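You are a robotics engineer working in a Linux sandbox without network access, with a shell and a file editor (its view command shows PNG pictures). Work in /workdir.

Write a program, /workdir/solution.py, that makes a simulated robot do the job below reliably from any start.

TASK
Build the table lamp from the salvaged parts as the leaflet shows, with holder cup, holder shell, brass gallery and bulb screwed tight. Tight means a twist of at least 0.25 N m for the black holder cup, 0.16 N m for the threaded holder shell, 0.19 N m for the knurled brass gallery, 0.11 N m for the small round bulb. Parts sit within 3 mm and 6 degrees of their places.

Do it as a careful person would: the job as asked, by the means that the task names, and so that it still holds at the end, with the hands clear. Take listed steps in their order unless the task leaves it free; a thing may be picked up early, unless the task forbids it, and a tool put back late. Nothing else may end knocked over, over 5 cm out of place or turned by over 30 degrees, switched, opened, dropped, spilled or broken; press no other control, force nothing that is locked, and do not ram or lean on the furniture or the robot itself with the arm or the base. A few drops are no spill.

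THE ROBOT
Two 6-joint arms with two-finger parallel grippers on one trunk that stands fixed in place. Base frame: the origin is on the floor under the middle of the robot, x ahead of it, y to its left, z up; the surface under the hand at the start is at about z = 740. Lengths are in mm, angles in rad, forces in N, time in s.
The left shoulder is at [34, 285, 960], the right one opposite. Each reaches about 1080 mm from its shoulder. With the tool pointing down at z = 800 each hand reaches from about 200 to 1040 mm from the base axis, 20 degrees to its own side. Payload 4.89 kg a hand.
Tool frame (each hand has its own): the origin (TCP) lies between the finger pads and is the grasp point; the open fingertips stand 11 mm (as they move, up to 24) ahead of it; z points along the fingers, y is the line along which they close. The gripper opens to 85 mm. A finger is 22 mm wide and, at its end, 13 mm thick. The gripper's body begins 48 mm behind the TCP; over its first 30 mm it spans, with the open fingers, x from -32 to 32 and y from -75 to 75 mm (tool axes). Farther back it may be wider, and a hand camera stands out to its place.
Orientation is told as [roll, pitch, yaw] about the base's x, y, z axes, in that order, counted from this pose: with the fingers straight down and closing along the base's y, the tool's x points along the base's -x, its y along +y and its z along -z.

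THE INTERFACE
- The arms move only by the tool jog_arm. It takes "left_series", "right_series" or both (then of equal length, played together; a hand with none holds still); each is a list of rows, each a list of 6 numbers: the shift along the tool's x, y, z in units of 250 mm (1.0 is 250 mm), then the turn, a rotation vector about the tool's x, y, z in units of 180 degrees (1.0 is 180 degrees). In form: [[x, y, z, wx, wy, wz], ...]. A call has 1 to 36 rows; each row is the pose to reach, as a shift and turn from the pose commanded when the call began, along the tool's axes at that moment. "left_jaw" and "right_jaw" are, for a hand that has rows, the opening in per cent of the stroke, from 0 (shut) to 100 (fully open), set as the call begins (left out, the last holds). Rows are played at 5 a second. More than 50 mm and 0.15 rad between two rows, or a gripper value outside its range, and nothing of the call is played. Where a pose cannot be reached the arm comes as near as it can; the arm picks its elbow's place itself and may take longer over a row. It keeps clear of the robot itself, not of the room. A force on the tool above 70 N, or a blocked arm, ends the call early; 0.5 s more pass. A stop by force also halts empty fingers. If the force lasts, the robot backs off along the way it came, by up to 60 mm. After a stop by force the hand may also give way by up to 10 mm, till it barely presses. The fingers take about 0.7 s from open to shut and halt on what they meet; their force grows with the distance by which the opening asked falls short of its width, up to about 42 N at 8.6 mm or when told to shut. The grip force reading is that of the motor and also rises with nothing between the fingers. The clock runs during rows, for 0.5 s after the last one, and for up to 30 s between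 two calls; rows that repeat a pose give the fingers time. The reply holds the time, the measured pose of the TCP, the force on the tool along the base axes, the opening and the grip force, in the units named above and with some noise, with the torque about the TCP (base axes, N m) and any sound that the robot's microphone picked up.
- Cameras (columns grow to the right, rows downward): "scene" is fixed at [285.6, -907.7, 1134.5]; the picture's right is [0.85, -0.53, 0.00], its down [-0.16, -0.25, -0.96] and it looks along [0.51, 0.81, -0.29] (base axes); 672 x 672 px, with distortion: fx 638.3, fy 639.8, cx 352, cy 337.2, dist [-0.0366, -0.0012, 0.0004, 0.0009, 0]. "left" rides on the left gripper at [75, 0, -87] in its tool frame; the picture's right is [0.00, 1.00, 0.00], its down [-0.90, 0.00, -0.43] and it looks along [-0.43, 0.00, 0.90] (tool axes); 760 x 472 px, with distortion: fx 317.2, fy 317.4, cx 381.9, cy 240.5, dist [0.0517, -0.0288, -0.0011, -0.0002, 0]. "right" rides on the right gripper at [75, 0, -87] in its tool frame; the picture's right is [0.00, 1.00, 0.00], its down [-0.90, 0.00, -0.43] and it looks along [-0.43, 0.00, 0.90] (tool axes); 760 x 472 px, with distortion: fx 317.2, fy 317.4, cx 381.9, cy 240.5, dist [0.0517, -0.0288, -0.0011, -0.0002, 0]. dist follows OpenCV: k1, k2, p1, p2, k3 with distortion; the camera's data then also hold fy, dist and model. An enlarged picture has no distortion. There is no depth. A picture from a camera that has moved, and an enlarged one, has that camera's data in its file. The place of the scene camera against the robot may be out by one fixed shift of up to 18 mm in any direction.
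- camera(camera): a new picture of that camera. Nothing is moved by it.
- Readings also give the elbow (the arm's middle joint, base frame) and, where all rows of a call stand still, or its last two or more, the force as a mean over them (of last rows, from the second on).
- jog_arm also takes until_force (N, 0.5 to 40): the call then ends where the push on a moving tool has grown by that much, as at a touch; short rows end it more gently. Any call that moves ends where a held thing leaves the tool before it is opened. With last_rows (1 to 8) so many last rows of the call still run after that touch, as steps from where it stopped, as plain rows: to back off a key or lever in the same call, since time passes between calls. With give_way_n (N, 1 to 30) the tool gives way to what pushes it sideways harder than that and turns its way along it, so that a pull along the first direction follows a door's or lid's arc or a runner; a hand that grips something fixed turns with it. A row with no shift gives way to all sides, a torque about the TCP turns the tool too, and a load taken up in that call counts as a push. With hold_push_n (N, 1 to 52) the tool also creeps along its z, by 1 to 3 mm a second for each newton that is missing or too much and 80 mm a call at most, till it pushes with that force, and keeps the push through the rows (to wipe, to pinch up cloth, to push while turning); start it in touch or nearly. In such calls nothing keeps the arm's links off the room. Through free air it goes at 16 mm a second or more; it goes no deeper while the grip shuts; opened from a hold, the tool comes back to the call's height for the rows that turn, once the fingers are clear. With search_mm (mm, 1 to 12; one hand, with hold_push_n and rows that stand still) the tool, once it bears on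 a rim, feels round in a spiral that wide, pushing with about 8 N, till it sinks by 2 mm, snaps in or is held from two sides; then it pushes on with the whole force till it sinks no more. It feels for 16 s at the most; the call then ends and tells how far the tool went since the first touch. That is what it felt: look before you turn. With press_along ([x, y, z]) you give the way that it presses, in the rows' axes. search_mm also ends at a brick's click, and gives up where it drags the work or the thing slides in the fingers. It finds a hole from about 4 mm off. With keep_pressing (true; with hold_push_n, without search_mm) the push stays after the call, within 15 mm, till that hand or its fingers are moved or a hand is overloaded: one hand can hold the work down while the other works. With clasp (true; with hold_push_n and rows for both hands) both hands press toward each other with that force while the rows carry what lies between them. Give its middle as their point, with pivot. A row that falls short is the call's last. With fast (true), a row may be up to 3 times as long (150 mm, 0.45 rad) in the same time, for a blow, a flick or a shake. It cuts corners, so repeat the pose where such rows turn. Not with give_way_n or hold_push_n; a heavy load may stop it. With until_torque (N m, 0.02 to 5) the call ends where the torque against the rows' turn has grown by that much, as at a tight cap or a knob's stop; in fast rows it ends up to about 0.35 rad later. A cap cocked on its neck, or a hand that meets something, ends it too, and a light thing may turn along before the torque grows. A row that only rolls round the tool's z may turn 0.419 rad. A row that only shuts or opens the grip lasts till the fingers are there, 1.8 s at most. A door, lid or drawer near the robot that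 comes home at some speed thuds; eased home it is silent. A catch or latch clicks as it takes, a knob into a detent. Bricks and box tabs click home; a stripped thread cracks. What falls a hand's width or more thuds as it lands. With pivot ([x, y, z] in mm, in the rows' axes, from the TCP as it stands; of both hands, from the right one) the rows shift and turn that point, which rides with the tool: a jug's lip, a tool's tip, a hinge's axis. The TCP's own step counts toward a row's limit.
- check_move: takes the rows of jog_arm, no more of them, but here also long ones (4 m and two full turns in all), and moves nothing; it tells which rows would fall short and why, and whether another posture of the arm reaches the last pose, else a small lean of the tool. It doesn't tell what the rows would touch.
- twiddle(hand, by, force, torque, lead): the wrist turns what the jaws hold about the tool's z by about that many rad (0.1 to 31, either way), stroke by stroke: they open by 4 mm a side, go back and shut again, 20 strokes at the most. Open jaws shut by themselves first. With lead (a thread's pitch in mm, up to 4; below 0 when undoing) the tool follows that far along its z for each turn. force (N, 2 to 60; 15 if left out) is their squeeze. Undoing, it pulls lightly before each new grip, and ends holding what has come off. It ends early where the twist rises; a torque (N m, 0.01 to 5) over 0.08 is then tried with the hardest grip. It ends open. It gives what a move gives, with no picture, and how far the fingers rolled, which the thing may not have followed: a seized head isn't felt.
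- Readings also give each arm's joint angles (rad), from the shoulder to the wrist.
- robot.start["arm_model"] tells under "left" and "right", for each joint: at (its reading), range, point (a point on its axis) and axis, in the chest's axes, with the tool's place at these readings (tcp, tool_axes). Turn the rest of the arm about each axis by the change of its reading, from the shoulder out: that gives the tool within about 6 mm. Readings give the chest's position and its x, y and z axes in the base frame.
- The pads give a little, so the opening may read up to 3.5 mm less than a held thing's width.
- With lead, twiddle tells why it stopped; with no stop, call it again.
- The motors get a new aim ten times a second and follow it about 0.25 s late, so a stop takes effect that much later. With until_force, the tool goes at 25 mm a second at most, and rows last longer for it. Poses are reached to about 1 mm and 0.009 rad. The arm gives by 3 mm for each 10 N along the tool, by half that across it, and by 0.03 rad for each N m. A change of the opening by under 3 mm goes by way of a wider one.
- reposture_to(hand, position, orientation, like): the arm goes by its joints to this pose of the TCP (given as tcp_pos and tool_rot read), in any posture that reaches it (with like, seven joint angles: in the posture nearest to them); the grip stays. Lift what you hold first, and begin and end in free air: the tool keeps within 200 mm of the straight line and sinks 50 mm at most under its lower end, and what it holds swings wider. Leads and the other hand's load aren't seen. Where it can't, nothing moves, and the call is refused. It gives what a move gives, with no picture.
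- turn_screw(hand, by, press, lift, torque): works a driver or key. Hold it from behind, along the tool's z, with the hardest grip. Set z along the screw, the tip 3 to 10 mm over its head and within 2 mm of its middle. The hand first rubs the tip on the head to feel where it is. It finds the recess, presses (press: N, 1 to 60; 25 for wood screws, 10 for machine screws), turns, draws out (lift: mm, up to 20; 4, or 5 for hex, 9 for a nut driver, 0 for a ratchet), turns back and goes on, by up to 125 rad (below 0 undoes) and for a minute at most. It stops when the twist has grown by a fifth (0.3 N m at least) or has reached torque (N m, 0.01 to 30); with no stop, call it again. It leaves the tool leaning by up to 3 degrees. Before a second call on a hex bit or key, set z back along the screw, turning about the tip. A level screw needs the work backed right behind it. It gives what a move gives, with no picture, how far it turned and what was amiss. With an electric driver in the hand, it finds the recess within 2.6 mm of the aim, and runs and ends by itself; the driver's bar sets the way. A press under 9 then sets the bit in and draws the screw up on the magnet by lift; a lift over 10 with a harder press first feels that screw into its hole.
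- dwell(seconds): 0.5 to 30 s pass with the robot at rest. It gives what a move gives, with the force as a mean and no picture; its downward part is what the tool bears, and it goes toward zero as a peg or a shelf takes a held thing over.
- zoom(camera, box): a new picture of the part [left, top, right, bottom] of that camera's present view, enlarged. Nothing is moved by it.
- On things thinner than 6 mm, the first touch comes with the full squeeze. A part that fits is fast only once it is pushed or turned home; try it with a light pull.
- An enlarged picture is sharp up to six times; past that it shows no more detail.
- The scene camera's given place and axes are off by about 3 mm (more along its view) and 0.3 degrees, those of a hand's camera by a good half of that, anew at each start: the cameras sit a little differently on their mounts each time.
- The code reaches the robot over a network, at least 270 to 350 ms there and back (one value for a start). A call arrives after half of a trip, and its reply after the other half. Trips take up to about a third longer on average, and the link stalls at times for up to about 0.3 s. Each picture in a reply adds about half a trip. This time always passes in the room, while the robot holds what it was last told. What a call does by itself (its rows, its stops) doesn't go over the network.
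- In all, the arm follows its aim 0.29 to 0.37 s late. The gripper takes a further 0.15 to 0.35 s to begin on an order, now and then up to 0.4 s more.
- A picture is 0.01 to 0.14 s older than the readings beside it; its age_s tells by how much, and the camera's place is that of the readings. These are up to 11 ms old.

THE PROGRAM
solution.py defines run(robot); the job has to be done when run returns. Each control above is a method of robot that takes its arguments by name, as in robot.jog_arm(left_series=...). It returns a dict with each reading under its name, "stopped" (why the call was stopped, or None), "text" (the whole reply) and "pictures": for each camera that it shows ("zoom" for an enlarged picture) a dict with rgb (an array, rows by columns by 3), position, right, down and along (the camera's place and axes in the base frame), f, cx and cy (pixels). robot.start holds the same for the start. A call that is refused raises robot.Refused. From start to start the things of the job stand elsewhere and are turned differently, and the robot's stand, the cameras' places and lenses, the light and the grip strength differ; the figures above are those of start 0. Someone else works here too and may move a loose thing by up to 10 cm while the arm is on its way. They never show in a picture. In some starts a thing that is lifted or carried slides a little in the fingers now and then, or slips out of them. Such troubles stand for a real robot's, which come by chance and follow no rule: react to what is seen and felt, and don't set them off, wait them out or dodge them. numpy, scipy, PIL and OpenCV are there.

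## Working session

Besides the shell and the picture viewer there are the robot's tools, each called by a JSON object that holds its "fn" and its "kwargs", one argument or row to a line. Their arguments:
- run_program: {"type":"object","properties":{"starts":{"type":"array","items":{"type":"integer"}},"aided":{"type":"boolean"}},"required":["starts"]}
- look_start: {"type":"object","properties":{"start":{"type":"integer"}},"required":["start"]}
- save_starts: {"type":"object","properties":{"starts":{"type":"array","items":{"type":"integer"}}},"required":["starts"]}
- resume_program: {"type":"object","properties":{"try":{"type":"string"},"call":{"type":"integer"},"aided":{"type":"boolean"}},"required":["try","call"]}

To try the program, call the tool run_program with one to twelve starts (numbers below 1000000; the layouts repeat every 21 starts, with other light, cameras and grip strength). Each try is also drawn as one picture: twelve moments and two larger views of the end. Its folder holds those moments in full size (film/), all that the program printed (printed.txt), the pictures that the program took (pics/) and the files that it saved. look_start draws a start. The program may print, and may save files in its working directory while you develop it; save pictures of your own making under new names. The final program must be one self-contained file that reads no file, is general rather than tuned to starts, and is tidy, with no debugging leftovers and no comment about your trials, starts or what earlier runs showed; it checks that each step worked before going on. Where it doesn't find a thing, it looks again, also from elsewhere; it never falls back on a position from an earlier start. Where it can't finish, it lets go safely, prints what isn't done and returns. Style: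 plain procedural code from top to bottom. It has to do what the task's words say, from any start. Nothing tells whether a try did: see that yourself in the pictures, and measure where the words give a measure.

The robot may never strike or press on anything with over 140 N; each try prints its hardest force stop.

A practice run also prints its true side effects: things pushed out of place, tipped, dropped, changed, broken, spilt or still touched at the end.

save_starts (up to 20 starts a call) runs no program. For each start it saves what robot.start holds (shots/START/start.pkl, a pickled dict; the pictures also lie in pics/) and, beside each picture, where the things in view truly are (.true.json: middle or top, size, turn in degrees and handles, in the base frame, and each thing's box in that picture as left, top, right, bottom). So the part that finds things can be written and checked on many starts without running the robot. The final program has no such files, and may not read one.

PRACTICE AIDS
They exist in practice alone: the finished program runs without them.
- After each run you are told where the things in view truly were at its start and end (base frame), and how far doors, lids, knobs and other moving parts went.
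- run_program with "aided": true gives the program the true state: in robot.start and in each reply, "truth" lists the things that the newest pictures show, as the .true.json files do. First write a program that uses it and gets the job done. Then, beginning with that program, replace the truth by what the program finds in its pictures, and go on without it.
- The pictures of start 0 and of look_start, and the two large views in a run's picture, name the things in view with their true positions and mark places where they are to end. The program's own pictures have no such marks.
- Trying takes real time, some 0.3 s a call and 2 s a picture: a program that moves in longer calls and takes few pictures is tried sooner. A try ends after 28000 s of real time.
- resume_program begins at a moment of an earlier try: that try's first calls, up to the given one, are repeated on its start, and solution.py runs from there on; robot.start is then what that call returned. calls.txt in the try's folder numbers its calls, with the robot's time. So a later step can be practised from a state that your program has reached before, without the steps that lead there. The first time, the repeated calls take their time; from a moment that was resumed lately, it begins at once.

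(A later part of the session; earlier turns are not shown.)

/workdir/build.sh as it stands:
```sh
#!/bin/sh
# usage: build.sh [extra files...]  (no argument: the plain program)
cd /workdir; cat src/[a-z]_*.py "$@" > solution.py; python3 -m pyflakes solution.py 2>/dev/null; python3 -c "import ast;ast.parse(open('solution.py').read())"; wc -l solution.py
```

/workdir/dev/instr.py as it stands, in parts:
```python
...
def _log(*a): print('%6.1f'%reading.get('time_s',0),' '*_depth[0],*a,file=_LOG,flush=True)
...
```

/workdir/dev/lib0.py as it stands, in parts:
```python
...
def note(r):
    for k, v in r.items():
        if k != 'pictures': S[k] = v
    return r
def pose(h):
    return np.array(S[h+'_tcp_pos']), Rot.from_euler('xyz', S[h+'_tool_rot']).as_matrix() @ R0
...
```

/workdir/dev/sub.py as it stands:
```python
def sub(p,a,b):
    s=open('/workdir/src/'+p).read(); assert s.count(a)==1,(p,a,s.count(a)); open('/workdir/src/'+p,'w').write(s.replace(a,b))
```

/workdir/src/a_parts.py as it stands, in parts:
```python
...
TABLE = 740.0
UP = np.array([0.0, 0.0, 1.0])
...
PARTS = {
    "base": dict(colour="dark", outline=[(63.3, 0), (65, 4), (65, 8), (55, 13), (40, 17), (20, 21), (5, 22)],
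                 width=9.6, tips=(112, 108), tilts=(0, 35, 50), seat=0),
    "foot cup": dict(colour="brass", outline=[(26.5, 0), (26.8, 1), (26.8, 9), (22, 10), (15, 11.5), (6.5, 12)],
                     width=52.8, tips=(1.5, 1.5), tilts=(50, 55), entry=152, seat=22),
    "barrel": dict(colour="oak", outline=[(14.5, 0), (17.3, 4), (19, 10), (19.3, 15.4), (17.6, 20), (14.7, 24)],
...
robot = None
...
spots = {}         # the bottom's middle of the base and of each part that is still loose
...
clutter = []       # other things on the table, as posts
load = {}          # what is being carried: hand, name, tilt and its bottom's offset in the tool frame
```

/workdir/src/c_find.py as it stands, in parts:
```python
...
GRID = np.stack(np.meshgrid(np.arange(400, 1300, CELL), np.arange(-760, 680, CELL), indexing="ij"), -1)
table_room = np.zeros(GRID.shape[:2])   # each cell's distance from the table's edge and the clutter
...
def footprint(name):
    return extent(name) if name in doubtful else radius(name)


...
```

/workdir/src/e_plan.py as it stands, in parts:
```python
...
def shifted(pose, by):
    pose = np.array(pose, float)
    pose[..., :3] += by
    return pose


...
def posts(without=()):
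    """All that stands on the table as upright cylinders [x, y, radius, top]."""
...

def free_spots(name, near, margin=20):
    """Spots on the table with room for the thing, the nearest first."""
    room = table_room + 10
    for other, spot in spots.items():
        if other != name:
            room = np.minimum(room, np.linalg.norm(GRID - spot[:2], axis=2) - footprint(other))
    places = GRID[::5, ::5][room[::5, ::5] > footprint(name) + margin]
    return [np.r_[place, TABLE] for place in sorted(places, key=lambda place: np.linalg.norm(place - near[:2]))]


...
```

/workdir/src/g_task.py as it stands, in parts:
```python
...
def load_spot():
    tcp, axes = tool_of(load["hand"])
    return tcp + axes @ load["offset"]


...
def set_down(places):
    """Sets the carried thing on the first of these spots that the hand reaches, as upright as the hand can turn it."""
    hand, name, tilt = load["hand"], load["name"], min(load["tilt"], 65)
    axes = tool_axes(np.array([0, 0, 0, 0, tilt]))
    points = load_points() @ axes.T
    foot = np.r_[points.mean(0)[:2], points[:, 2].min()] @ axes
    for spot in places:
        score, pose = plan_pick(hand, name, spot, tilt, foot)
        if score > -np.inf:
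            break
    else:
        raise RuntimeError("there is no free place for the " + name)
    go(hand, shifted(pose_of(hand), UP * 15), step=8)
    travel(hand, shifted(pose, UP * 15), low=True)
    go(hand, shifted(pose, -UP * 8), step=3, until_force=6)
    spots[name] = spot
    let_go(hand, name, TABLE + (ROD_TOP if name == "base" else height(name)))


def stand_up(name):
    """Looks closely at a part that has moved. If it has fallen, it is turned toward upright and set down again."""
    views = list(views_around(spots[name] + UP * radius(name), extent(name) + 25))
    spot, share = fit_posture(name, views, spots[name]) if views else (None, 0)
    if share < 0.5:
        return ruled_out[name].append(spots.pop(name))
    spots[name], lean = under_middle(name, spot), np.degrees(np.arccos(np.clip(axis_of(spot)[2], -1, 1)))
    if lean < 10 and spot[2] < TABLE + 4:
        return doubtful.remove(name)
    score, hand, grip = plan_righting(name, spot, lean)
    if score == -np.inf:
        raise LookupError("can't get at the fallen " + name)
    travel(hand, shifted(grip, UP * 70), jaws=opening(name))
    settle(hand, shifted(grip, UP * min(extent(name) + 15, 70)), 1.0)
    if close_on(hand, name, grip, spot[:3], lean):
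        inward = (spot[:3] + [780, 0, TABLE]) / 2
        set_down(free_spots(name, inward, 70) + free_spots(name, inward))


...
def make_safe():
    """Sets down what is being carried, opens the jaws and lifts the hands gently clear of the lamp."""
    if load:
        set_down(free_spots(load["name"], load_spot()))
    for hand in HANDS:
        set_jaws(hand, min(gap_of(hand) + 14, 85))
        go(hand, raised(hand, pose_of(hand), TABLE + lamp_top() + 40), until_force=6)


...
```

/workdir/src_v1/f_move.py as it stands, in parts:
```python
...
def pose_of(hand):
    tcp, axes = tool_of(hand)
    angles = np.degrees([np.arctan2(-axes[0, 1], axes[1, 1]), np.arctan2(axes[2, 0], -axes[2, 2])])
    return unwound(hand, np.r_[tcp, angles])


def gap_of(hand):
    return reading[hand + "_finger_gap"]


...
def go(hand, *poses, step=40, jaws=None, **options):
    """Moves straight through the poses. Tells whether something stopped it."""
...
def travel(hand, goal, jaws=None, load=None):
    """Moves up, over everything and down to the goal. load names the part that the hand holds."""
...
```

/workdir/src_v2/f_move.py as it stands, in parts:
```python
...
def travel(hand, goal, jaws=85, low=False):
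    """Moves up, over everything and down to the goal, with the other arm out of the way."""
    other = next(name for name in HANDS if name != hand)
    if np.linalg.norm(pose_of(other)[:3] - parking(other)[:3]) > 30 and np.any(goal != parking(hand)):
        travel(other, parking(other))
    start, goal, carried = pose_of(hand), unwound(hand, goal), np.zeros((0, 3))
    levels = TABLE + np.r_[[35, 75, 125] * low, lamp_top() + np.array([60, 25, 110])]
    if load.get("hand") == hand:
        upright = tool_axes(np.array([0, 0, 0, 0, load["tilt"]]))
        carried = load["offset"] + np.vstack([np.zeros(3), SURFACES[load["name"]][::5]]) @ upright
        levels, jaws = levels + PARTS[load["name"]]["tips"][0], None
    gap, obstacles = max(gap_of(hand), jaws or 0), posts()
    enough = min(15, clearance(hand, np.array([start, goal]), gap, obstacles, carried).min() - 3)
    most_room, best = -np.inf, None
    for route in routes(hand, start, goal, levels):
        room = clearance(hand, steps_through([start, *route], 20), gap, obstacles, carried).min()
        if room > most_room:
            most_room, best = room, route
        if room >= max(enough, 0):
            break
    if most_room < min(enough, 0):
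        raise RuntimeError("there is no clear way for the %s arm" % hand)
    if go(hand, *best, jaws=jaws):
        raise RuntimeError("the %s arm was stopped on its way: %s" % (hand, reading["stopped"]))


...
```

```bash
cd /workdir && cat dev/sub.py && python3 - <<'E'
exec(open('dev/sub.py').read())
sub('src/e_plan.py','''def free_spots(name, near, margin=20):
    """Spots on the table with room for the thing, the nearest first."""
    room = table_room + 10
    for other, spot in spots.items():
        if other != name:
            room = np.minimum(room, np.linalg.norm(GRID - spot[:2], axis=2) - footprint(other))
    places = GRID[::5, ::5][room[::5, ::5] > footprint(name) + margin]
    return [np.r_[place, TABLE] for place in sorted(places, key=lambda place: np.linalg.norm(place - near[:2]))]
''','''def free_spots(name, near, wish=20):
    """Spots on the table with room for the thing: first those that are near and have the margin that is wished for."""
    places, obstacles = GRID[::5, ::5].reshape(-1, 2), posts(without=[name])
    room = (cdist(places, obstacles[:, :2]) - obstacles[:, 2]).min(1, initial=np.inf)
    margin = np.minimum(room, table_room[::5, ::5].ravel() + 10) - footprint(name)
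    cost = np.linalg.norm(places - near[:2], axis=1) + 4 * np.maximum(wish - margin, 0)
    return [np.r_[places[k], TABLE] for k in np.argsort(cost) if margin[k] > 20]
''')
sub('src/g_task.py','''        inward = (spot[:3] + [780, 0, TABLE]) / 2
        set_down(free_spots(name, inward, 70) + free_spots(name, inward))
''','''        set_down(free_spots(name, (spot[:3] + [780, 0, TABLE]) / 2, 70))
''')
sub('src/f_move.py','''    if go(hand, *best, jaws=jaws):
        raise''','''    if go(hand, *best, jaws=jaws):
        clutter.append((*pose_of(hand)[:2], 30, min(pose_of(hand)[2], TABLE + 80)))
        raise''')
E
for f in runs/01[0-8]_*/log.txt; do grep -l "slipped" $f; done 2>/dev/null | while read f; do echo "== $f"; grep -n -B7 -A0 "EXC RuntimeError('the .* slipped" $f | grep -E "#|T |EXC" | cut -c1-170 | tail -6; done | head -150
```

```text
def sub(p,a,b):
    s=open('/workdir/src/'+p).read(); assert s.count(a)==1,(p,a,s.count(a)); open('/workdir/src/'+p,'w').write(s.replace(a,b))
== runs/014_start35/log.txt
56- 112.7        #39 l 5  [709.2 222.3 862.8 -40.1  50. ] F [ 0.2 -0.2 -0.4] Tz -0.02 gap 52.6  
57- 112.7          T foot cup [703. 228. 839.] tilt 0 yaw 63.0  inhand [-8.2  0.3 17.9]
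58- 117.5        #40 l 17  [ 679.  -114.9  947.  -129.4   49.9] F [0.6 0.3 1. ] Tz -0.02 gap 18.3 ng left the tool; the commanded pose is now the measured one 
59- 117.5          T foot cup [ 694. -117.  740.] tilt 0 yaw -56.0 
60- 117.5          T holder cup [640. -97. 740.] tilt 0 yaw -121.0 
61: 117.5    EXC RuntimeError('the foot cup slipped out of the fingers') 
== runs/014_start41/log.txt
210- 279.7        #120 l 1  [740.5 158.5 766.4 -60.   39.8] F [0.4 0.6 0. ] Tz 0.01 gap 70.3  
211- 280.9        #121 l 1  [739.9 158.  765.3 -60.   39.8] F [-0.6  0.7  0.1] Tz -0.01 gap 70.3  
212- 283.3        #122 l 1 left_jaw=0.0 [740.1 157.7 765.4 -59.9  40.2] F [-0.6  0.4  0.1] Tz 0.04 gap 50.2  
215- 285.6        #123 l 5  [740.8 156.9 861.5 -60.1  40. ] F [ 0.  -0.4  0. ] Tz -0.03 gap 0.1 ng left the tool; the commanded pose is now the measured one 
216- 285.6          T reel [733. 168. 740.] tilt 0 yaw -43.0 
217: 285.6    EXC RuntimeError('the reel slipped out of the fingers') 
== runs/014_start8/log.txt
514- 567.6        #268 l 1 until_force=8 [ 617.3 -244.4  780.3   -0.1    0.1] F [0.  0.  0.7] Tz 0.02 gap 48.3  
515- 568.9        #269 l 1  [ 618.7 -242.7  778.1   -0.1    0. ] F [ 0.5 -0.2 -0.1] Tz 0.0 gap 48.3  
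516- 570.7        #270 l 1 left_jaw=0.0 [ 618.7 -242.7  778.4    0.     0. ] F [-0.4  0.3  0.1] Tz 0.01 gap 29.5  
519- 572.9        #271 l 5  [ 619.8 -243.   865.4   -0.     0.1] F [-0.1  0.2 -0.5] Tz -0.01 gap 0.9  
520- 572.9          T insert [ 618. -293.  740.] tilt 107 yaw -26.0 
521: 572.9    EXC RuntimeError('the insert slipped out of the fingers') 
== runs/015_start110/log.txt
== runs/018_start130/log.txt
135- 166.3        #72 l 1  [ 727.8  -32.7  932.6 -120.2   40. ] F [ 0.7  1.1 -1. ] Tz 0.01 gap 37.3  
136- 167.4        #73 l 1  [ 728.8  -33.3  932.9 -120.2   40. ] F [ 0.1 -0.6  0.4] Tz -0.03 gap 37.3  
137- 168.5        #74 l 1  [ 727.5  -34.2  931.7 -119.7   40. ] F [ 0.9 -0.6  0. ] Tz -0.01 gap 37.3  
139- 169.9         #75 l 4 until_force=4 [ 727.1  -33.6  930.  -119.6   39.9] F [-0.4  0.4 -0.1] Tz 0.02 gap 0.5 ose now lies on the row's line, as far along as the tool 
140- 169.9           T barrel [731. -28. 772.] tilt 2 yaw -39.0 
141: 169.9     EXC RuntimeError('the barrel slipped out of the fingers') 
== runs/018_start131/log.txt
814- 811.4         #443 r 1  [817.6 -93.3 761.1 170.    0.2] F [ 0.4  0.6 -0.5] Tz -0.03 gap 76.1  
815- 812.5         #444 r 1  [818.4 -92.7 761.  170.   -0.3] F [-0.3 -0.2 -0.4] Tz 0.02 gap 76.1  
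816- 814.7         #445 r 1 right_jaw=0.0 [818.4 -92.7 761.3 170.   -0.3] F [ 0.2 -0.1 -0.2] Tz 0.02 gap 58.3  
820- 817.5        #446 r 5  [818.7 -94.2 858.5 170.   -0.2] F [0.  0.  0.7] Tz 0.02 gap 0.0 ng left the tool; the commanded pose is now the measured one thud
821: 817.5    EXC RuntimeError('the gallery slipped out of the fingers') Traceback (most recent call last):
  File "<stdin>", line 2, in <module>
  File "<string>", line 2, in sub
FileNotFoundError: [Errno 2] No such file or directory: '/workdir/src/src/e_plan.py'
```

```bash
cd /workdir && python3 - <<'E'
exec(open('dev/sub.py').read())
sub('e_plan.py','''def free_spots(name, near, margin=20):
    """Spots on the table with room for the thing, the nearest first."""
    room = table_room + 10
    for other, spot in spots.items():
        if other != name:
            room = np.minimum(room, np.linalg.norm(GRID - spot[:2], axis=2) - footprint(other))
    places = GRID[::5, ::5][room[::5, ::5] > footprint(name) + margin]
    return [np.r_[place, TABLE] for place in sorted(places, key=lambda place: np.linalg.norm(place - near[:2]))]
''','''def free_spots(name, near, wish=20):
    """Spots on the table with room for the thing: first those that are near and have the margin wished for."""
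    places, room = GRID[::5, ::5].reshape(-1, 2), table_room[::5, ::5].ravel() + 10
    for other, spot in spots.items():
        if other != name:
            room = np.minimum(room, np.linalg.norm(places - spot[:2], axis=1) - footprint(other))
    margin = room - footprint(name)
    cost = np.linalg.norm(places - near[:2], axis=1) + 4 * np.maximum(wish - margin, 0)
    return [np.r_[places[k], TABLE] for k in np.argsort(cost) if margin[k] > 20]
''')
sub('g_task.py','''        inward = (spot[:3] + [780, 0, TABLE]) / 2
        set_down(free_spots(name, inward, 70) + free_spots(name, inward))
''','''        set_down(free_spots(name, (spot[:3] + [780, 0, TABLE]) / 2, 70))
''')
sub('g_task.py','''    travel(hand, shifted(pose, UP * 15), low=True)
    go(hand, shifted(pose, -UP * 8), step=3, until_force=6)
    spots[name] = spot
''','''    travel(hand, shifted(pose, UP * 50), low=True)
    go(hand, shifted(pose, -UP * 8), step=3, until_force=6)
    if pose_of(hand)[2] > pose[2] + 20:
        raise RuntimeError("something is in the way of the " + name)
    spots[name] = spot
''')
sub('g_task.py','''    """Sets down what is being carried, opens the jaws and lifts the hands gently clear of the lamp."""
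    if load:
        set_down(free_spots(load["name"], load_spot()))
''','''    """Sets what is being carried down somewhere else, opens the jaws and lifts the hands gently clear of the lamp."""
    if load:
        here = load_spot()
        set_down([spot for spot in free_spots(load["name"], here) if np.linalg.norm((spot - here)[:2]) > 80])
''')
E
sed -n 1,60p dev/e10.py | head -5; ls dev
```

```text
# ======== experiment: lay every part on its side, then look at it ========
def _topple(name, lean):
    plans=[(*plan_pick(h,name,spots[name],t),h) for h in HANDS for t in (62,55,50)]
ana1.py
ana2.py
ana3.py
ana4.py
ana5.py
colstat.py
e1.py
e10.py
e11.py
e12.py
e2.py
e3.py
e4.py
e5.py
e6.py
e7.py
e8.py
e9.py
instr.py
lib0.py
meas.py
prof.py
prof2.py
sub.py
t1.py
t10.py
t11.py
t12.py
t13.py
t14.py
t15.py
t2.py
t3.py
t4.py
t5.py
t6.py
t7.py
t8.py
t9.py
tv.py
v1.py
v10.py
v11.py
v12.py
v13.py
v14.py
v15.py
v16.py
v17.py
v2.py
v3.py
v4.py
v5.py
v6.py
v7.py
v8.py
v9.py
```

```bash
cd /workdir && cat > dev/e13.py <<'E'


# ======== experiment: the whole job, with some parts let fall on the way ========
_jog=jog; _plan={}; _rng=np.random.default_rng(0)
def jog(hand, rows, jaws=None, **options):
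    rows=np.asarray(rows,float); name=load.get('name'); where=[c[0] for c in _ctx]
    if load.get('hand')==hand and name in _plan and 'put_on' in where and 'lower_onto_lamp' not in where:
        mode=_plan[name]; _plan[name]=mode=(mode[0],mode[1]+1)
        near=np.linalg.norm((load_spot()-spots['base'])[:2]) if 'base' in spots else 999
        hit=mode[0]=='lift' or mode[0]=='carry' and mode[1]>=2 and len(rows)>3 or mode[0]=='lamp' and near<130 and mode[1]>=3
        if hit:
            del _plan[name]
            k=max(1,int(len(rows)*_rng.uniform(0.5,1.0))) if mode[0]!='carry' else max(1,int(len(rows)*_rng.uniform(0.1,0.9)))
            _jog(hand,rows[:k])
            _log('DROP',name,mode[0],load_spot()); print('drop',name,mode[0])
            step=(rows[min(k,len(rows)-1)]-rows[k-1])*0.5
            note(robot.jog_arm(**{hand+'_series':[(step*i).tolist() for i in (1,2,3)],hand+'_jaw':min(100,(gap_of(hand)+9)/0.85)}))
            return _jog(hand,np.zeros((1,6)),jaws=0)
    return _jog(hand,rows,jaws,**options)
_job=_run
def _exp(r):
    global _rng
    _rng=np.random.default_rng(int(abs(r.start['left_tcp_pos'][0]*1000+r.start['right_force'][0]*10+r.start['pictures']['left']['rgb'].sum())))
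    for name in _rng.choice(list(PARTS)[1:],4,replace=False): _plan[str(name)]=(str(_rng.choice(['lift','lift','carry','carry','lamp'])),0)
    _job(r)
_run=_exp
E
./build.sh dev/instr.py dev/e13.py
```

```text
1298 solution.py
```

{"fn": "run_program", "kwargs": {
  "starts": [138,139,140,141,142,143,144,145],
  "aided": true
}}

```text
start 138: the program ran to its end; ended at 424 s after 153 calls; force stops 0; side effects: lamp foot on the floor; picture: runs/020_start138/film.png
truly, at the start (base frame, mm): cast iron lamp base middle [750.0, -246.0, 816.0], turned -96.0 degrees; brass foot cup middle [974.0, 221.0, 746.0], turned -167.0 degrees; turned oak barrel middle [896.0, -503.0, 752.0], turned 45.0 degrees; brown reel insulator middle [710.0, 343.0, 754.0], turned 19.0 degrees; white porcelain disc middle [938.0, -370.0, 747.0], turned 46.0 degrees; green glazed ball middle [739.0, 99.0, 754.0], turned 119.0 degrees; brass neck sleeve middle [813.0, 132.0, 747.0], turned -81.0 degrees; porcelain holder insert middle [916.0, -196.0, 753.0], turned 17.0 degrees; cream glass shade middle [879.0, -30.0, 780.0], turned 16.0 degrees; black holder cup middle [698.0, -3.0, 754.0], turned -134.0 degrees; threaded holder shell middle [804.0, 226.0, 759.0], turned -17.0 degrees; knurled brass gallery middle [698.0, -392.0, 748.0], turned -171.0 degrees; small round bulb middle [725.0, -86.0, 776.0], turned 94.0 degrees
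truly, at the end (base frame, mm): cast iron lamp base middle [750.0, -246.0, 816.0], turned -96.0 degrees; brass foot cup middle [679.0, 145.0, 6.0], turned 71.0 degrees; turned oak barrel middle [896.0, -503.0, 752.0], turned 45.0 degrees; brown reel insulator middle [710.0, 343.0, 754.0], turned 19.0 degrees; white porcelain disc middle [938.0, -370.0, 747.0], turned 46.0 degrees; green glazed ball middle [739.0, 99.0, 754.0], turned 119.0 degrees; brass neck sleeve middle [813.0, 132.0, 747.0], turned -81.0 degrees; porcelain holder insert middle [916.0, -196.0, 753.0], turned 17.0 degrees; cream glass shade middle [879.0, -30.0, 780.0], turned 16.0 degrees; black holder cup middle [698.0, -3.0, 754.0], turned -134.0 degrees; threaded holder shell middle [804.0, 226.0, 759.0], turned -17.0 degrees; knurled brass gallery middle [698.0, -392.0, 748.0], turned -171.0 degrees; small round bulb middle [725.0, -86.0, 776.0], turned 94.0 degrees
drop foot cup lamp
Trying again: the foot cup slipped out of the fingers
Stopped: can't find the foot cup
Not done: foot cup, barrel, reel, disc, ball, sleeve, holder cup, insert, shell, gallery, bulb, shade
MB 232 built 0 sim 424 real 548

start 139: the program ran to its end; ended at 1356 s after 618 calls; force stops 0; side effects: none; picture: runs/020_start139/film.png
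truly, at the start (base frame, mm): cast iron lamp base middle [692.0, -70.0, 816.0], turned -90.0 degrees; brass foot cup middle [578.0, -194.0, 746.0], turned 171.0 degrees; turned oak barrel middle [896.0, -204.0, 752.0], turned -107.0 degrees; brown reel insulator middle [824.0, -62.0, 754.0], turned 115.0 degrees; white porcelain disc middle [627.0, 107.0, 747.0], turned 51.0 degrees; green glazed ball middle [751.0, 147.0, 754.0], turned 127.0 degrees; brass neck sleeve middle [604.0, 47.0, 747.0], turned 61.0 degrees; porcelain holder insert middle [653.0, -174.0, 753.0], turned -84.0 degrees; cream glass shade middle [737.0, -229.0, 780.0], turned -24.0 degrees; black holder cup middle [619.0, -303.0, 754.0], turned 80.0 degrees; threaded holder shell middle [793.0, 319.0, 759.0], turned -110.0 degrees; knurled brass gallery middle [672.0, -435.0, 748.0], turned -13.0 degrees; small round bulb middle [823.0, 197.0, 776.0], turned 2.0 degrees; wooden bulb stand middle [830.0, 90.0, 751.0], turned -90.0 degrees
truly, at the end (base frame, mm): cast iron lamp base middle [693.0, -70.0, 816.0], turned -90.0 degrees; brass foot cup middle [691.0, -69.0, 768.0], turned 171.0 degrees; turned oak barrel middle [690.0, -69.0, 786.0], turned -17.0 degrees; brown reel insulator middle [690.0, -70.0, 812.0], turned 114.0 degrees; white porcelain disc middle [690.0, -70.0, 833.0], turned 51.0 degrees; green glazed ball middle [690.0, -70.0, 854.0], turned 127.0 degrees; brass neck sleeve middle [691.0, -70.0, 875.0], turned 62.0 degrees; cream glass shade middle [691.0, -69.0, 969.0], turned -24.0 degrees; black holder cup middle [691.0, -70.0, 896.0], turned 47.0 degrees; threaded holder shell middle [691.0, -70.0, 923.0], turned -117.0 degrees; knurled brass gallery middle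 [691.0, -70.0, 927.0], turned 162.0 degrees; small round bulb middle [691.0, -70.0, 957.0], turned 1.0 degrees
drop barrel carry
Trying again: the barrel slipped out of the fingers
drop reel lift
Trying again: the reel slipped out of the fingers
drop sleeve lamp
Trying again: the sleeve slipped out of the fingers
drop bulb lift
Trying again: the bulb slipped out of the fingers
MB 210 built 12 sim 1356 real 1537

start 140: the program ran to its end; ended at 1724 s after 815 calls; force stops 0; side effects: none; picture: runs/020_start140/film.png
truly, at the start (base frame, mm): cast iron lamp base middle [757.0, -26.0, 816.0], turned -176.0 degrees; brass foot cup middle [703.0, 227.0, 746.0], turned 62.0 degrees; turned oak barrel middle [777.0, -193.0, 752.0], turned -90.0 degrees; brown reel insulator middle [607.0, 28.0, 754.0], turned -56.0 degrees; white porcelain disc middle [909.0, 2.0, 747.0], turned -98.0 degrees; green glazed ball middle [819.0, 312.0, 754.0], turned 16.0 degrees; brass neck sleeve middle [756.0, 82.0, 747.0], turned -63.0 degrees; porcelain holder insert middle [637.0, -396.0, 753.0], turned 131.0 degrees; cream glass shade middle [898.0, -134.0, 780.0], turned 42.0 degrees; black holder cup middle [642.0, -98.0, 754.0], turned -121.0 degrees; threaded holder shell middle [623.0, 174.0, 759.0], turned -95.0 degrees; knurled brass gallery middle [688.0, -246.0, 748.0], turned -48.0 degrees; small round bulb middle [739.0, 341.0, 776.0], turned -103.0 degrees; wooden bulb stand middle [880.0, 140.0, 751.0], turned -90.0 degrees
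truly, at the end (base frame, mm): cast iron lamp base middle [758.0, -25.0, 816.0], turned -174.0 degrees; brass foot cup middle [758.0, -23.0, 768.0], turned -26.0 degrees; turned oak barrel middle [758.0, -23.0, 786.0], turned 169.0 degrees; brown reel insulator middle [758.0, -24.0, 812.0], turned -55.0 degrees; white porcelain disc middle [757.0, -23.0, 833.0], turned -97.0 degrees; green glazed ball middle [758.0, -24.0, 854.0], turned 17.0 degrees; brass neck sleeve middle [758.0, -23.0, 875.0], turned -61.0 degrees; cream glass shade middle [758.0, -23.0, 969.0], turned 46.0 degrees; black holder cup middle [758.0, -23.0, 896.0], turned -138.0 degrees; threaded holder shell middle [758.0, -23.0, 923.0], turned -98.0 degrees; knurled brass gallery middle [758.0, -23.0, 927.0], turned 127.0 degrees; small round bulb middle [758.0, -23.0, 957.0], turned -103.0 degrees
drop barrel lamp
Trying again: the barrel slipped out of the fingers
drop holder cup lift
Trying again: the holder cup slipped out of the fingers
drop shell carry
Trying again: the shell slipped out of the fingers
drop gallery carry
Trying again: the gallery slipped out of the fingers
Trying again: the gallery slipped out of the fingers
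MB 235 built 12 sim 1724 real 1933

start 141: the program ran to its end; ended at 2269 s after 955 calls; force stops 0; side effects: lamp shell on the floor; picture: runs/020_start141/film.png
truly, at the start (base frame, mm): cast iron lamp base middle [721.0, -15.0, 816.0], turned 93.0 degrees; brass foot cup middle [771.0, 132.0, 746.0], turned 11.0 degrees; turned oak barrel middle [939.0, -145.0, 752.0], turned -13.0 degrees; brown reel insulator middle [694.0, 357.0, 754.0], turned 162.0 degrees; white porcelain disc middle [909.0, -55.0, 747.0], turned 108.0 degrees; green glazed ball middle [852.0, 81.0, 754.0], turned -32.0 degrees; brass neck sleeve middle [872.0, 210.0, 747.0], turned -170.0 degrees; porcelain holder insert middle [721.0, -266.0, 753.0], turned -48.0 degrees; cream glass shade middle [919.0, -265.0, 780.0], turned 100.0 degrees; black holder cup middle [835.0, -38.0, 754.0], turned -55.0 degrees; threaded holder shell middle [734.0, 220.0, 759.0], turned -40.0 degrees; knurled brass gallery middle [808.0, -341.0, 748.0], turned 134.0 degrees; small round bulb middle [858.0, 153.0, 776.0], turned 78.0 degrees
truly, at the end (base frame, mm): cast iron lamp base middle [721.0, -16.0, 816.0], turned 93.0 degrees; brass foot cup middle [724.0, -15.0, 768.0], turned 11.0 degrees; turned oak barrel middle [724.0, -16.0, 786.0], turned -5.0 degrees; brown reel insulator middle [723.0, -16.0, 812.0], turned -138.0 degrees; white porcelain disc middle [724.0, -15.0, 833.0], turned 106.0 degrees; green glazed ball middle [723.0, -16.0, 854.0], turned -32.0 degrees; brass neck sleeve middle [724.0, -16.0, 875.0], turned 107.0 degrees; porcelain holder insert middle [723.0, -15.0, 905.0], turned -52.0 degrees; cream glass shade middle [919.0,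 -265.0, 780.0], turned 100.0 degrees; black holder cup middle [723.0, -16.0, 896.0], turned -81.0 degrees; threaded holder shell middle [450.0, -363.0, 22.0], turned 62.0 degrees; knurled brass gallery middle [808.0, -341.0, 748.0], turned 134.0 degrees; small round bulb middle [858.0, 153.0, 776.0], turned 78.0 degrees
drop barrel lift
Trying again: the barrel slipped out of the fingers
drop disc lift
Trying again: the disc slipped out of the fingers
drop sleeve lift
Trying again: the sleeve slipped out of the fingers
drop shell carry
Trying again: the shell slipped out of the fingers
Stopped: can't find the shell
Not done: shell, gallery, bulb, shade
MB 178 built 8 sim 2269 real 2254

start 142: the program ran to its end; ended at 1710 s after 798 calls; force stops 0; side effects: none; picture: runs/020_start142/film.png
truly, at the start (base frame, mm): cast iron lamp base middle [881.0, -97.0, 816.0], turned 33.0 degrees; brass foot cup middle [871.0, 288.0, 746.0], turned -91.0 degrees; turned oak barrel middle [795.0, -427.0, 752.0], turned -175.0 degrees; brown reel insulator middle [746.0, 68.0, 754.0], turned -58.0 degrees; white porcelain disc middle [791.0, -310.0, 747.0], turned -8.0 degrees; green glazed ball middle [808.0, 181.0, 754.0], turned 63.0 degrees; brass neck sleeve middle [931.0, 223.0, 747.0], turned 155.0 degrees; porcelain holder insert middle [1091.0, -368.0, 753.0], turned 161.0 degrees; cream glass shade middle [854.0, -536.0, 780.0], turned 43.0 degrees; black holder cup middle [738.0, -65.0, 754.0], turned -86.0 degrees; threaded holder shell middle [733.0, 253.0, 759.0], turned -66.0 degrees; knurled brass gallery middle [970.0, -255.0, 748.0], turned -90.0 degrees; small round bulb middle [982.0, 134.0, 776.0], turned 139.0 degrees
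truly, at the end (base frame, mm): cast iron lamp base middle [838.0, -144.0, 816.0], turned 37.0 degrees; brass foot cup middle [839.0, -147.0, 768.0], turned -82.0 degrees; turned oak barrel middle [839.0, -146.0, 786.0], turned -176.0 degrees; brown reel insulator middle [839.0, -146.0, 812.0], turned -60.0 degrees; white porcelain disc middle [839.0, -147.0, 833.0], turned -10.0 degrees; green glazed ball middle [839.0, -146.0, 854.0], turned 62.0 degrees; brass neck sleeve middle [839.0, -146.0, 875.0], turned 116.0 degrees; cream glass shade middle [839.0, -146.0, 969.0], turned 43.0 degrees; black holder cup middle [839.0, -146.0, 896.0], turned -121.0 degrees; threaded holder shell middle [839.0, -146.0, 923.0], turned -72.0 degrees; knurled brass gallery middle [839.0, -146.0, 927.0], turned 78.0 degrees; small round bulb middle [839.0, -146.0, 957.0], turned 99.0 degrees
Trying again: the base slipped out of the fingers
drop sleeve lift
Trying again: the sleeve slipped out of the fingers
drop holder cup lift
Trying again: the holder cup slipped out of the fingers
drop shell carry
Trying again: the shell slipped out of the fingers
drop bulb lamp
Trying again: the bulb slipped out of the fingers
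MB 188 built 12 sim 1710 real 1879

start 143: the program ran to its end; ended at 1748 s after 824 calls; force stops 0; side effects: none; picture: runs/020_start143/film.png
truly, at the start (base frame, mm): cast iron lamp base middle [766.0, -179.0, 816.0], turned -43.0 degrees; brass foot cup middle [711.0, 278.0, 746.0], turned -14.0 degrees; turned oak barrel middle [664.0, -388.0, 752.0], turned -62.0 degrees; brown reel insulator middle [776.0, 4.0, 754.0], turned 47.0 degrees; white porcelain disc middle [1037.0, -355.0, 747.0], turned 168.0 degrees; green glazed ball middle [678.0, 97.0, 754.0], turned 35.0 degrees; brass neck sleeve middle [804.0, 154.0, 747.0], turned -58.0 degrees; porcelain holder insert middle [727.0, -311.0, 753.0], turned -80.0 degrees; cream glass shade middle [869.0, -342.0, 780.0], turned 0.0 degrees; black holder cup middle [924.0, -218.0, 754.0], turned 128.0 degrees; threaded holder shell middle [864.0, 338.0, 759.0], turned 122.0 degrees; knurled brass gallery middle [740.0, -433.0, 748.0], turned -173.0 degrees; small round bulb middle [937.0, 68.0, 776.0], turned -144.0 degrees; wooden bulb stand middle [895.0, 51.0, 751.0], turned -65.0 degrees
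truly, at the end (base frame, mm): cast iron lamp base middle [766.0, -177.0, 816.0], turned -44.0 degrees; brass foot cup middle [766.0, -179.0, 768.0], turned -43.0 degrees; turned oak barrel middle [766.0, -179.0, 786.0], turned -137.0 degrees; brown reel insulator middle [765.0, -178.0, 812.0], turned 46.0 degrees; white porcelain disc middle [765.0, -179.0, 833.0], turned 158.0 degrees; green glazed ball middle [765.0, -179.0, 854.0], turned 65.0 degrees; brass neck sleeve middle [765.0, -180.0, 875.0], turned -61.0 degrees; cream glass shade middle [765.0, -178.0, 969.0], turned -1.0 degrees; black holder cup middle [765.0, -179.0, 896.0], turned 86.0 degrees; threaded holder shell middle [765.0, -179.0, 923.0], turned 50.0 degrees; knurled brass gallery middle [765.0, -179.0, 927.0], turned -5.0 degrees; small round bulb middle [765.0, -179.0, 957.0], turned -157.0 degrees
drop foot cup carry
Trying again: the foot cup slipped out of the fingers
drop disc lift
Trying again: the disc slipped out of the fingers
drop ball lift
Trying again: the ball slipped out of the fingers
drop shell lift
Trying again: the shell slipped out of the fingers
Trying again: the shade slipped out of the fingers
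MB 217 built 12 sim 1748 real 1867

start 144: the program ran to its end; ended at 1688 s after 769 calls; force stops 0; side effects: none; picture: runs/020_start144/film.png
truly, at the start (base frame, mm): cast iron lamp base middle [795.0, -144.0, 816.0], turned -128.0 degrees; brass foot cup middle [741.0, 38.0, 746.0], turned -141.0 degrees; turned oak barrel middle [839.0, -299.0, 752.0], turned -154.0 degrees; brown reel insulator middle [834.0, 162.0, 754.0], turned -19.0 degrees; white porcelain disc middle [781.0, -445.0, 747.0], turned -44.0 degrees; green glazed ball middle [888.0, 4.0, 754.0], turned 168.0 degrees; brass neck sleeve middle [838.0, 10.0, 747.0], turned 175.0 degrees; porcelain holder insert middle [741.0, -510.0, 753.0], turned -96.0 degrees; cream glass shade middle [966.0, -426.0, 780.0], turned 80.0 degrees; black holder cup middle [716.0, -303.0, 754.0], turned -109.0 degrees; threaded holder shell middle [780.0, 278.0, 759.0], turned 84.0 degrees; knurled brass gallery middle [868.0, -417.0, 748.0], turned -126.0 degrees; small round bulb middle [1029.0, -107.0, 776.0], turned -80.0 degrees
truly, at the end (base frame, mm): cast iron lamp base middle [795.0, -144.0, 816.0], turned -128.0 degrees; brass foot cup middle [794.0, -143.0, 768.0], turned -148.0 degrees; turned oak barrel middle [793.0, -143.0, 786.0], turned -129.0 degrees; brown reel insulator middle [794.0, -143.0, 812.0], turned -55.0 degrees; white porcelain disc middle [793.0, -143.0, 833.0], turned -57.0 degrees; green glazed ball middle [794.0, -142.0, 854.0], turned 168.0 degrees; brass neck sleeve middle [794.0, -142.0, 875.0], turned 175.0 degrees; cream glass shade middle [794.0, -143.0, 969.0], turned 80.0 degrees; black holder cup middle [794.0, -143.0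, 896.0], turned -148.0 degrees; threaded holder shell middle [794.0, -143.0, 923.0], turned 131.0 degrees; knurled brass gallery middle [794.0, -143.0, 927.0], turned 43.0 degrees; small round bulb middle [794.0, -143.0, 957.0], turned -85.0 degrees
drop foot cup lift
Trying again: the foot cup slipped out of the fingers
drop barrel lamp
Trying again: the barrel slipped out of the fingers
drop disc lift
Trying again: the disc slipped out of the fingers
Trying again: the insert slipped out of the fingers
drop insert carry
Trying again: the insert slipped out of the fingers
MB 214 built 12 sim 1688 real 1913

start 145: the program ran to its end; ended at 1288 s after 623 calls; force stops 0; side effects: none; picture: runs/020_start145/film.png
truly, at the start (base frame, mm): cast iron lamp base middle [696.0, -45.0, 816.0], turned 3.0 degrees; brass foot cup middle [674.0, -245.0, 746.0], turned -108.0 degrees; turned oak barrel middle [947.0, -57.0, 752.0], turned 127.0 degrees; brown reel insulator middle [870.0, -68.0, 754.0], turned -73.0 degrees; white porcelain disc middle [749.0, -462.0, 747.0], turned 10.0 degrees; green glazed ball middle [805.0, 71.0, 754.0], turned 157.0 degrees; brass neck sleeve middle [991.0, 140.0, 747.0], turned -83.0 degrees; porcelain holder insert middle [737.0, -173.0, 753.0], turned -50.0 degrees; cream glass shade middle [885.0, -174.0, 780.0], turned 80.0 degrees; black holder cup middle [864.0, -265.0, 754.0], turned -91.0 degrees; threaded holder shell middle [862.0, 228.0, 759.0], turned 102.0 degrees; knurled brass gallery middle [780.0, -335.0, 748.0], turned 109.0 degrees; small round bulb middle [701.0, 71.0, 776.0], turned 155.0 degrees
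truly, at the end (base frame, mm): cast iron lamp base middle [696.0, -45.0, 816.0], turned 4.0 degrees; brass foot cup middle [697.0, -46.0, 768.0], turned -109.0 degrees; turned oak barrel middle [696.0, -46.0, 786.0], turned 146.0 degrees; brown reel insulator middle [697.0, -47.0, 812.0], turned -72.0 degrees; white porcelain disc middle [696.0, -46.0, 833.0], turned 11.0 degrees; green glazed ball middle [696.0, -47.0, 854.0], turned 158.0 degrees; brass neck sleeve middle [697.0, -47.0, 875.0], turned -80.0 degrees; cream glass shade middle [697.0, -46.0, 969.0], turned 80.0 degrees; black holder cup middle [696.0, -47.0, 896.0], turned -159.0 degrees; threaded holder shell middle [696.0, -47.0, 923.0], turned 108.0 degrees; knurled brass gallery middle [696.0, -47.0, 927.0], turned -80.0 degrees; small round bulb middle [696.0, -47.0, 957.0], turned 156.0 degrees
drop barrel lift
Trying again: the barrel slipped out of the fingers
drop holder cup lift
Trying again: the holder cup slipped out of the fingers
drop insert lamp
Trying again: the insert slipped out of the fingers
drop shell carry
Trying again: the shell slipped out of the fingers
MB 171 built 12 sim 1287 real 1502
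```

```bash
cd /workdir; for s in 138 141; do echo == $s; grep -n -B6 -A6 "DROP \(foot cup lamp\|shell carry\)" runs/020_start$s/log.txt | cut -c1-190; done; echo; for f in runs/020_*/log.txt; do echo $f; awk '/DROP/{print; n=1} n&&/  T /{print "     ",$0; c++} /> make_safe/{n=0}' $f | cut -c1-110; done
```

```text
== 138
70- 126.5    > measure_load ()  
71- 126.5         #44 zoom left pic 13
72- 126.5         fit foot cup [ 637.2 -263.8  914.9] moved [-0.6  0.2  0.5] share 0.94 ERR [-0.8  0.2  0.9]
73- 126.5         fit foot cup [ 637.2 -263.8  914.8] moved [-0.6  0.2  6.4] share 0.94 ERR [-0.8  0.2  0.8]
74- 128.8        #45 l 2  [ 702.8 -255.5  931.4 -170.    49.9] F [ 0.7 -0.9 -0.6] Tz -0.01 gap 54.3  
75- 128.8          T foot cup [ 712. -254.  909.] tilt 0 yaw -77.0  inhand [-6.5  0.1 17.7]
76: 128.8    DROP foot cup lamp [ 711.1 -253.7  909. ]
77- 130.3        #46 l 3 left_jaw=74.47 [ 759.2 -246.   927.  -170.    49.9] F [ 0.9 -0.1  0.9] Tz -0.01 gap 64.0  thud, thud
78- 130.3          T foot cup [ 357. -364.  -10.] tilt 91 yaw 146.0 
79- 132.4        #47 l 1 left_jaw=0.0 [ 759.3 -245.9  926.6 -170.1   50. ] F [-0.3 -0.6 -0.5] Tz -0.01 gap 0.1  
80- 132.4          T foot cup [679. 145.   0.] tilt 0 yaw 71.0 
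81- 132.4    EXC RuntimeError('the foot cup slipped out of the fingers') 
82- 132.4  > make_safe ()  
== 141
880- 998.1   < pick_up True
881- 998.1   > put_on ()  {hand left, name shell, tilt 0.00, offset [-0.4  0.  37.7]}
882-1000.0        #467 l 5  [733.8 220.  861.6   0.2  -0.1] F [-0.2 -0.5 -0.5] Tz 0.01 gap 40.1  
883-1000.0          T shell [734. 220. 824.] tilt 0 yaw -40.0  inhand [-0.2 -0.  18.6]
884-1002.6        #468 l 8  [ 726.    63.6 1004.3    0.2   -0.2] F [-0.3  0.1  0. ] Tz 0.03 gap 40.1  
885-1002.6          T shell [727.  63. 967.] tilt 0 yaw -40.0  inhand [-0.9 -0.6 18.3]
886:1002.6    DROP shell carry [726.6  63.6 966.6]
887-1004.1        #469 l 3 left_jaw=57.76 [ 723.4    5.7 1003.6    0.2   -0.1] F [-0.8 -0.7  0.7] Tz 0.01 gap 49.6  thud
888-1004.1          T shell [741. 250. 739.] tilt 80 yaw 46.0 
889-1006.0        #470 l 1 left_jaw=0.0 [ 723.4    5.8 1004.     0.1   -0.1] F [ 0.1  0.1 -1. ] Tz -0.01 gap 0.0  thud
890-1006.0          T shell [439. 317.  17.] tilt 77 yaw -25.0 
891-1006.0    EXC RuntimeError('the shell slipped out of the fingers') 
892-1006.0  > make_safe ()  

runs/020_start138/log.txt
 128.8    DROP foot cup lamp [ 711.1 -253.7  909. ]
       130.3          T foot cup [ 357. -364.  -10.] tilt 91 yaw 146.0 
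       132.4          T foot cup [679. 145.   0.] tilt 0 yaw 71.0 
runs/020_start139/log.txt
 153.5    DROP barrel carry [ 784.2 -191.3  933.8]
       155.2          T barrel [ 774. -185.  740.] tilt 0 yaw -57.0 
 347.9    DROP reel lift [824.2 -60.8 817.4]
       349.6          T reel [824. -59. 740.] tilt 0 yaw 114.0 
 607.4    DROP sleeve lamp [690.1 -69.4 906.9]
       609.4          T sleeve [690. -71. 868.] tilt 0 yaw 63.0  inhand [-0.3 -1.4 58.1]
1043.2    DROP bulb lift [822.1 197.4 778.2]
      1044.9          T bulb [823. 195. 740.] tilt 1 yaw 0.0 
runs/020_start140/log.txt
 163.4    DROP barrel lamp [688.9 -48.4 911. ]
       165.1          T barrel [652. -28. 740.] tilt 178 yaw 174.0 
       165.1          T holder cup [ 633. -108.  740.] tilt 0 yaw -113.0 
       166.8          T barrel [652. -27. 740.] tilt 180 yaw 174.0 
 543.6    DROP holder cup lift [ 632.  -109.9  797.4]
       545.2          T holder cup [ 632. -110.  740.] tilt 0 yaw -109.0 
 894.3    DROP shell carry [646.3 139.7 965.5]
       895.9          T shell [652. 130. 740.] tilt 0 yaw -92.0 
1156.4    DROP gallery carry [ 710.3 -170.3 1002.1]
      1158.0          T gallery [ 716. -146.  741.] tilt 0 yaw -43.0 
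runs/020_start141/log.txt
 166.7    DROP barrel lift [ 939.1 -144.3  778.6]
       168.2          T barrel [ 940. -146.  740.] tilt 0 yaw -5.0 
 396.4    DROP disc lift [907.1 -54.8 818.5]
       397.9          T disc [908. -54. 740.] tilt 0 yaw 106.0 
 616.8    DROP sleeve lift [870.8 211.8 798.6]
       618.9          T sleeve [875. 221. 736.] tilt 90 yaw 163.0 
1002.6    DROP shell carry [726.6  63.6 966.6]
      1004.1          T shell [741. 250. 739.] tilt 80 yaw 46.0 
      1006.0          T shell [439. 317.  17.] tilt 77 yaw -25.0 
runs/020_start142/log.txt
 451.7    DROP sleeve lift [931.7 222.3 780.6]
       453.2          T sleeve [909. 216. 740.] tilt 0 yaw 158.0 
 638.6    DROP holder cup lift [739.4 -65.4 794.9]
       640.2          T holder cup [739. -66. 740.] tilt 0 yaw -84.0 
 945.4    DROP shell carry [728.9 133.1 966.2]
       947.5          T shell [730.  85. 740.] tilt 0 yaw -61.0 
1335.7    DROP bulb lamp [ 827.8 -111.   959.3]
      1338.0          T bulb [830.  82. 722.] tilt 78 yaw 137.0 
runs/020_start143/log.txt
 111.0    DROP foot cup carry [708.3 237.  942.8]
       112.6          T foot cup [714. 221. 740.] tilt 0 yaw -15.0 
 425.5    DROP disc lift [1036.7 -355.2  797.5]
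       427.8          T disc [1038. -358.  740.] tilt 0 yaw 159.0 
 620.0    DROP ball lift [679.3  97.5 778.9]
       622.2          T ball [770. 153. 740.] tilt 0 yaw 78.0 
1065.5    DROP shell lift [862.5 339.  772.9]
      1067.1          T shell [866. 331. 740.] tilt 0 yaw 123.0 
runs/020_start144/log.txt
 106.0    DROP foot cup lift [740.3  36.7 818.5]
       107.6          T foot cup [739.  36. 740.] tilt 0 yaw -149.0 
 314.8    DROP barrel lamp [ 769.5 -115.7  909. ]
       316.4          T barrel [735. -72. 740.] tilt 180 yaw -129.0 
 592.1    DROP disc lift [ 781.6 -447.   799.8]
       593.7          T disc [ 781. -447.  740.] tilt 0 yaw -51.0 
1137.7    DROP insert carry [ 739.9 -510.2  791.3]
      1139.3          T insert [ 740. -511.  740.] tilt 0 yaw -88.0 
runs/020_start145/log.txt
 140.7    DROP barrel lift [947.2 -57.6 778.6]
       142.9          T barrel [945. -58. 740.] tilt 0 yaw 134.0 
 514.8    DROP holder cup lift [ 862.5 -263.6  814.6]
       517.0          T holder cup [ 854. -263.  739.] tilt 6 yaw -126.0 
       518.7          T holder cup [ 852. -262.  740.] tilt 0 yaw -128.0 
 768.0    DROP insert lamp [696.5 -47.  926.1]
       769.9          T insert [696. -47. 892.] tilt 0 yaw -37.0  inhand [-0.3  0.6 58.7]
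 802.8    DROP shell carry [863.8 225.6 894.4]
       804.3          T shell [862. 226. 740.] tilt 0 yaw 114.0 
```

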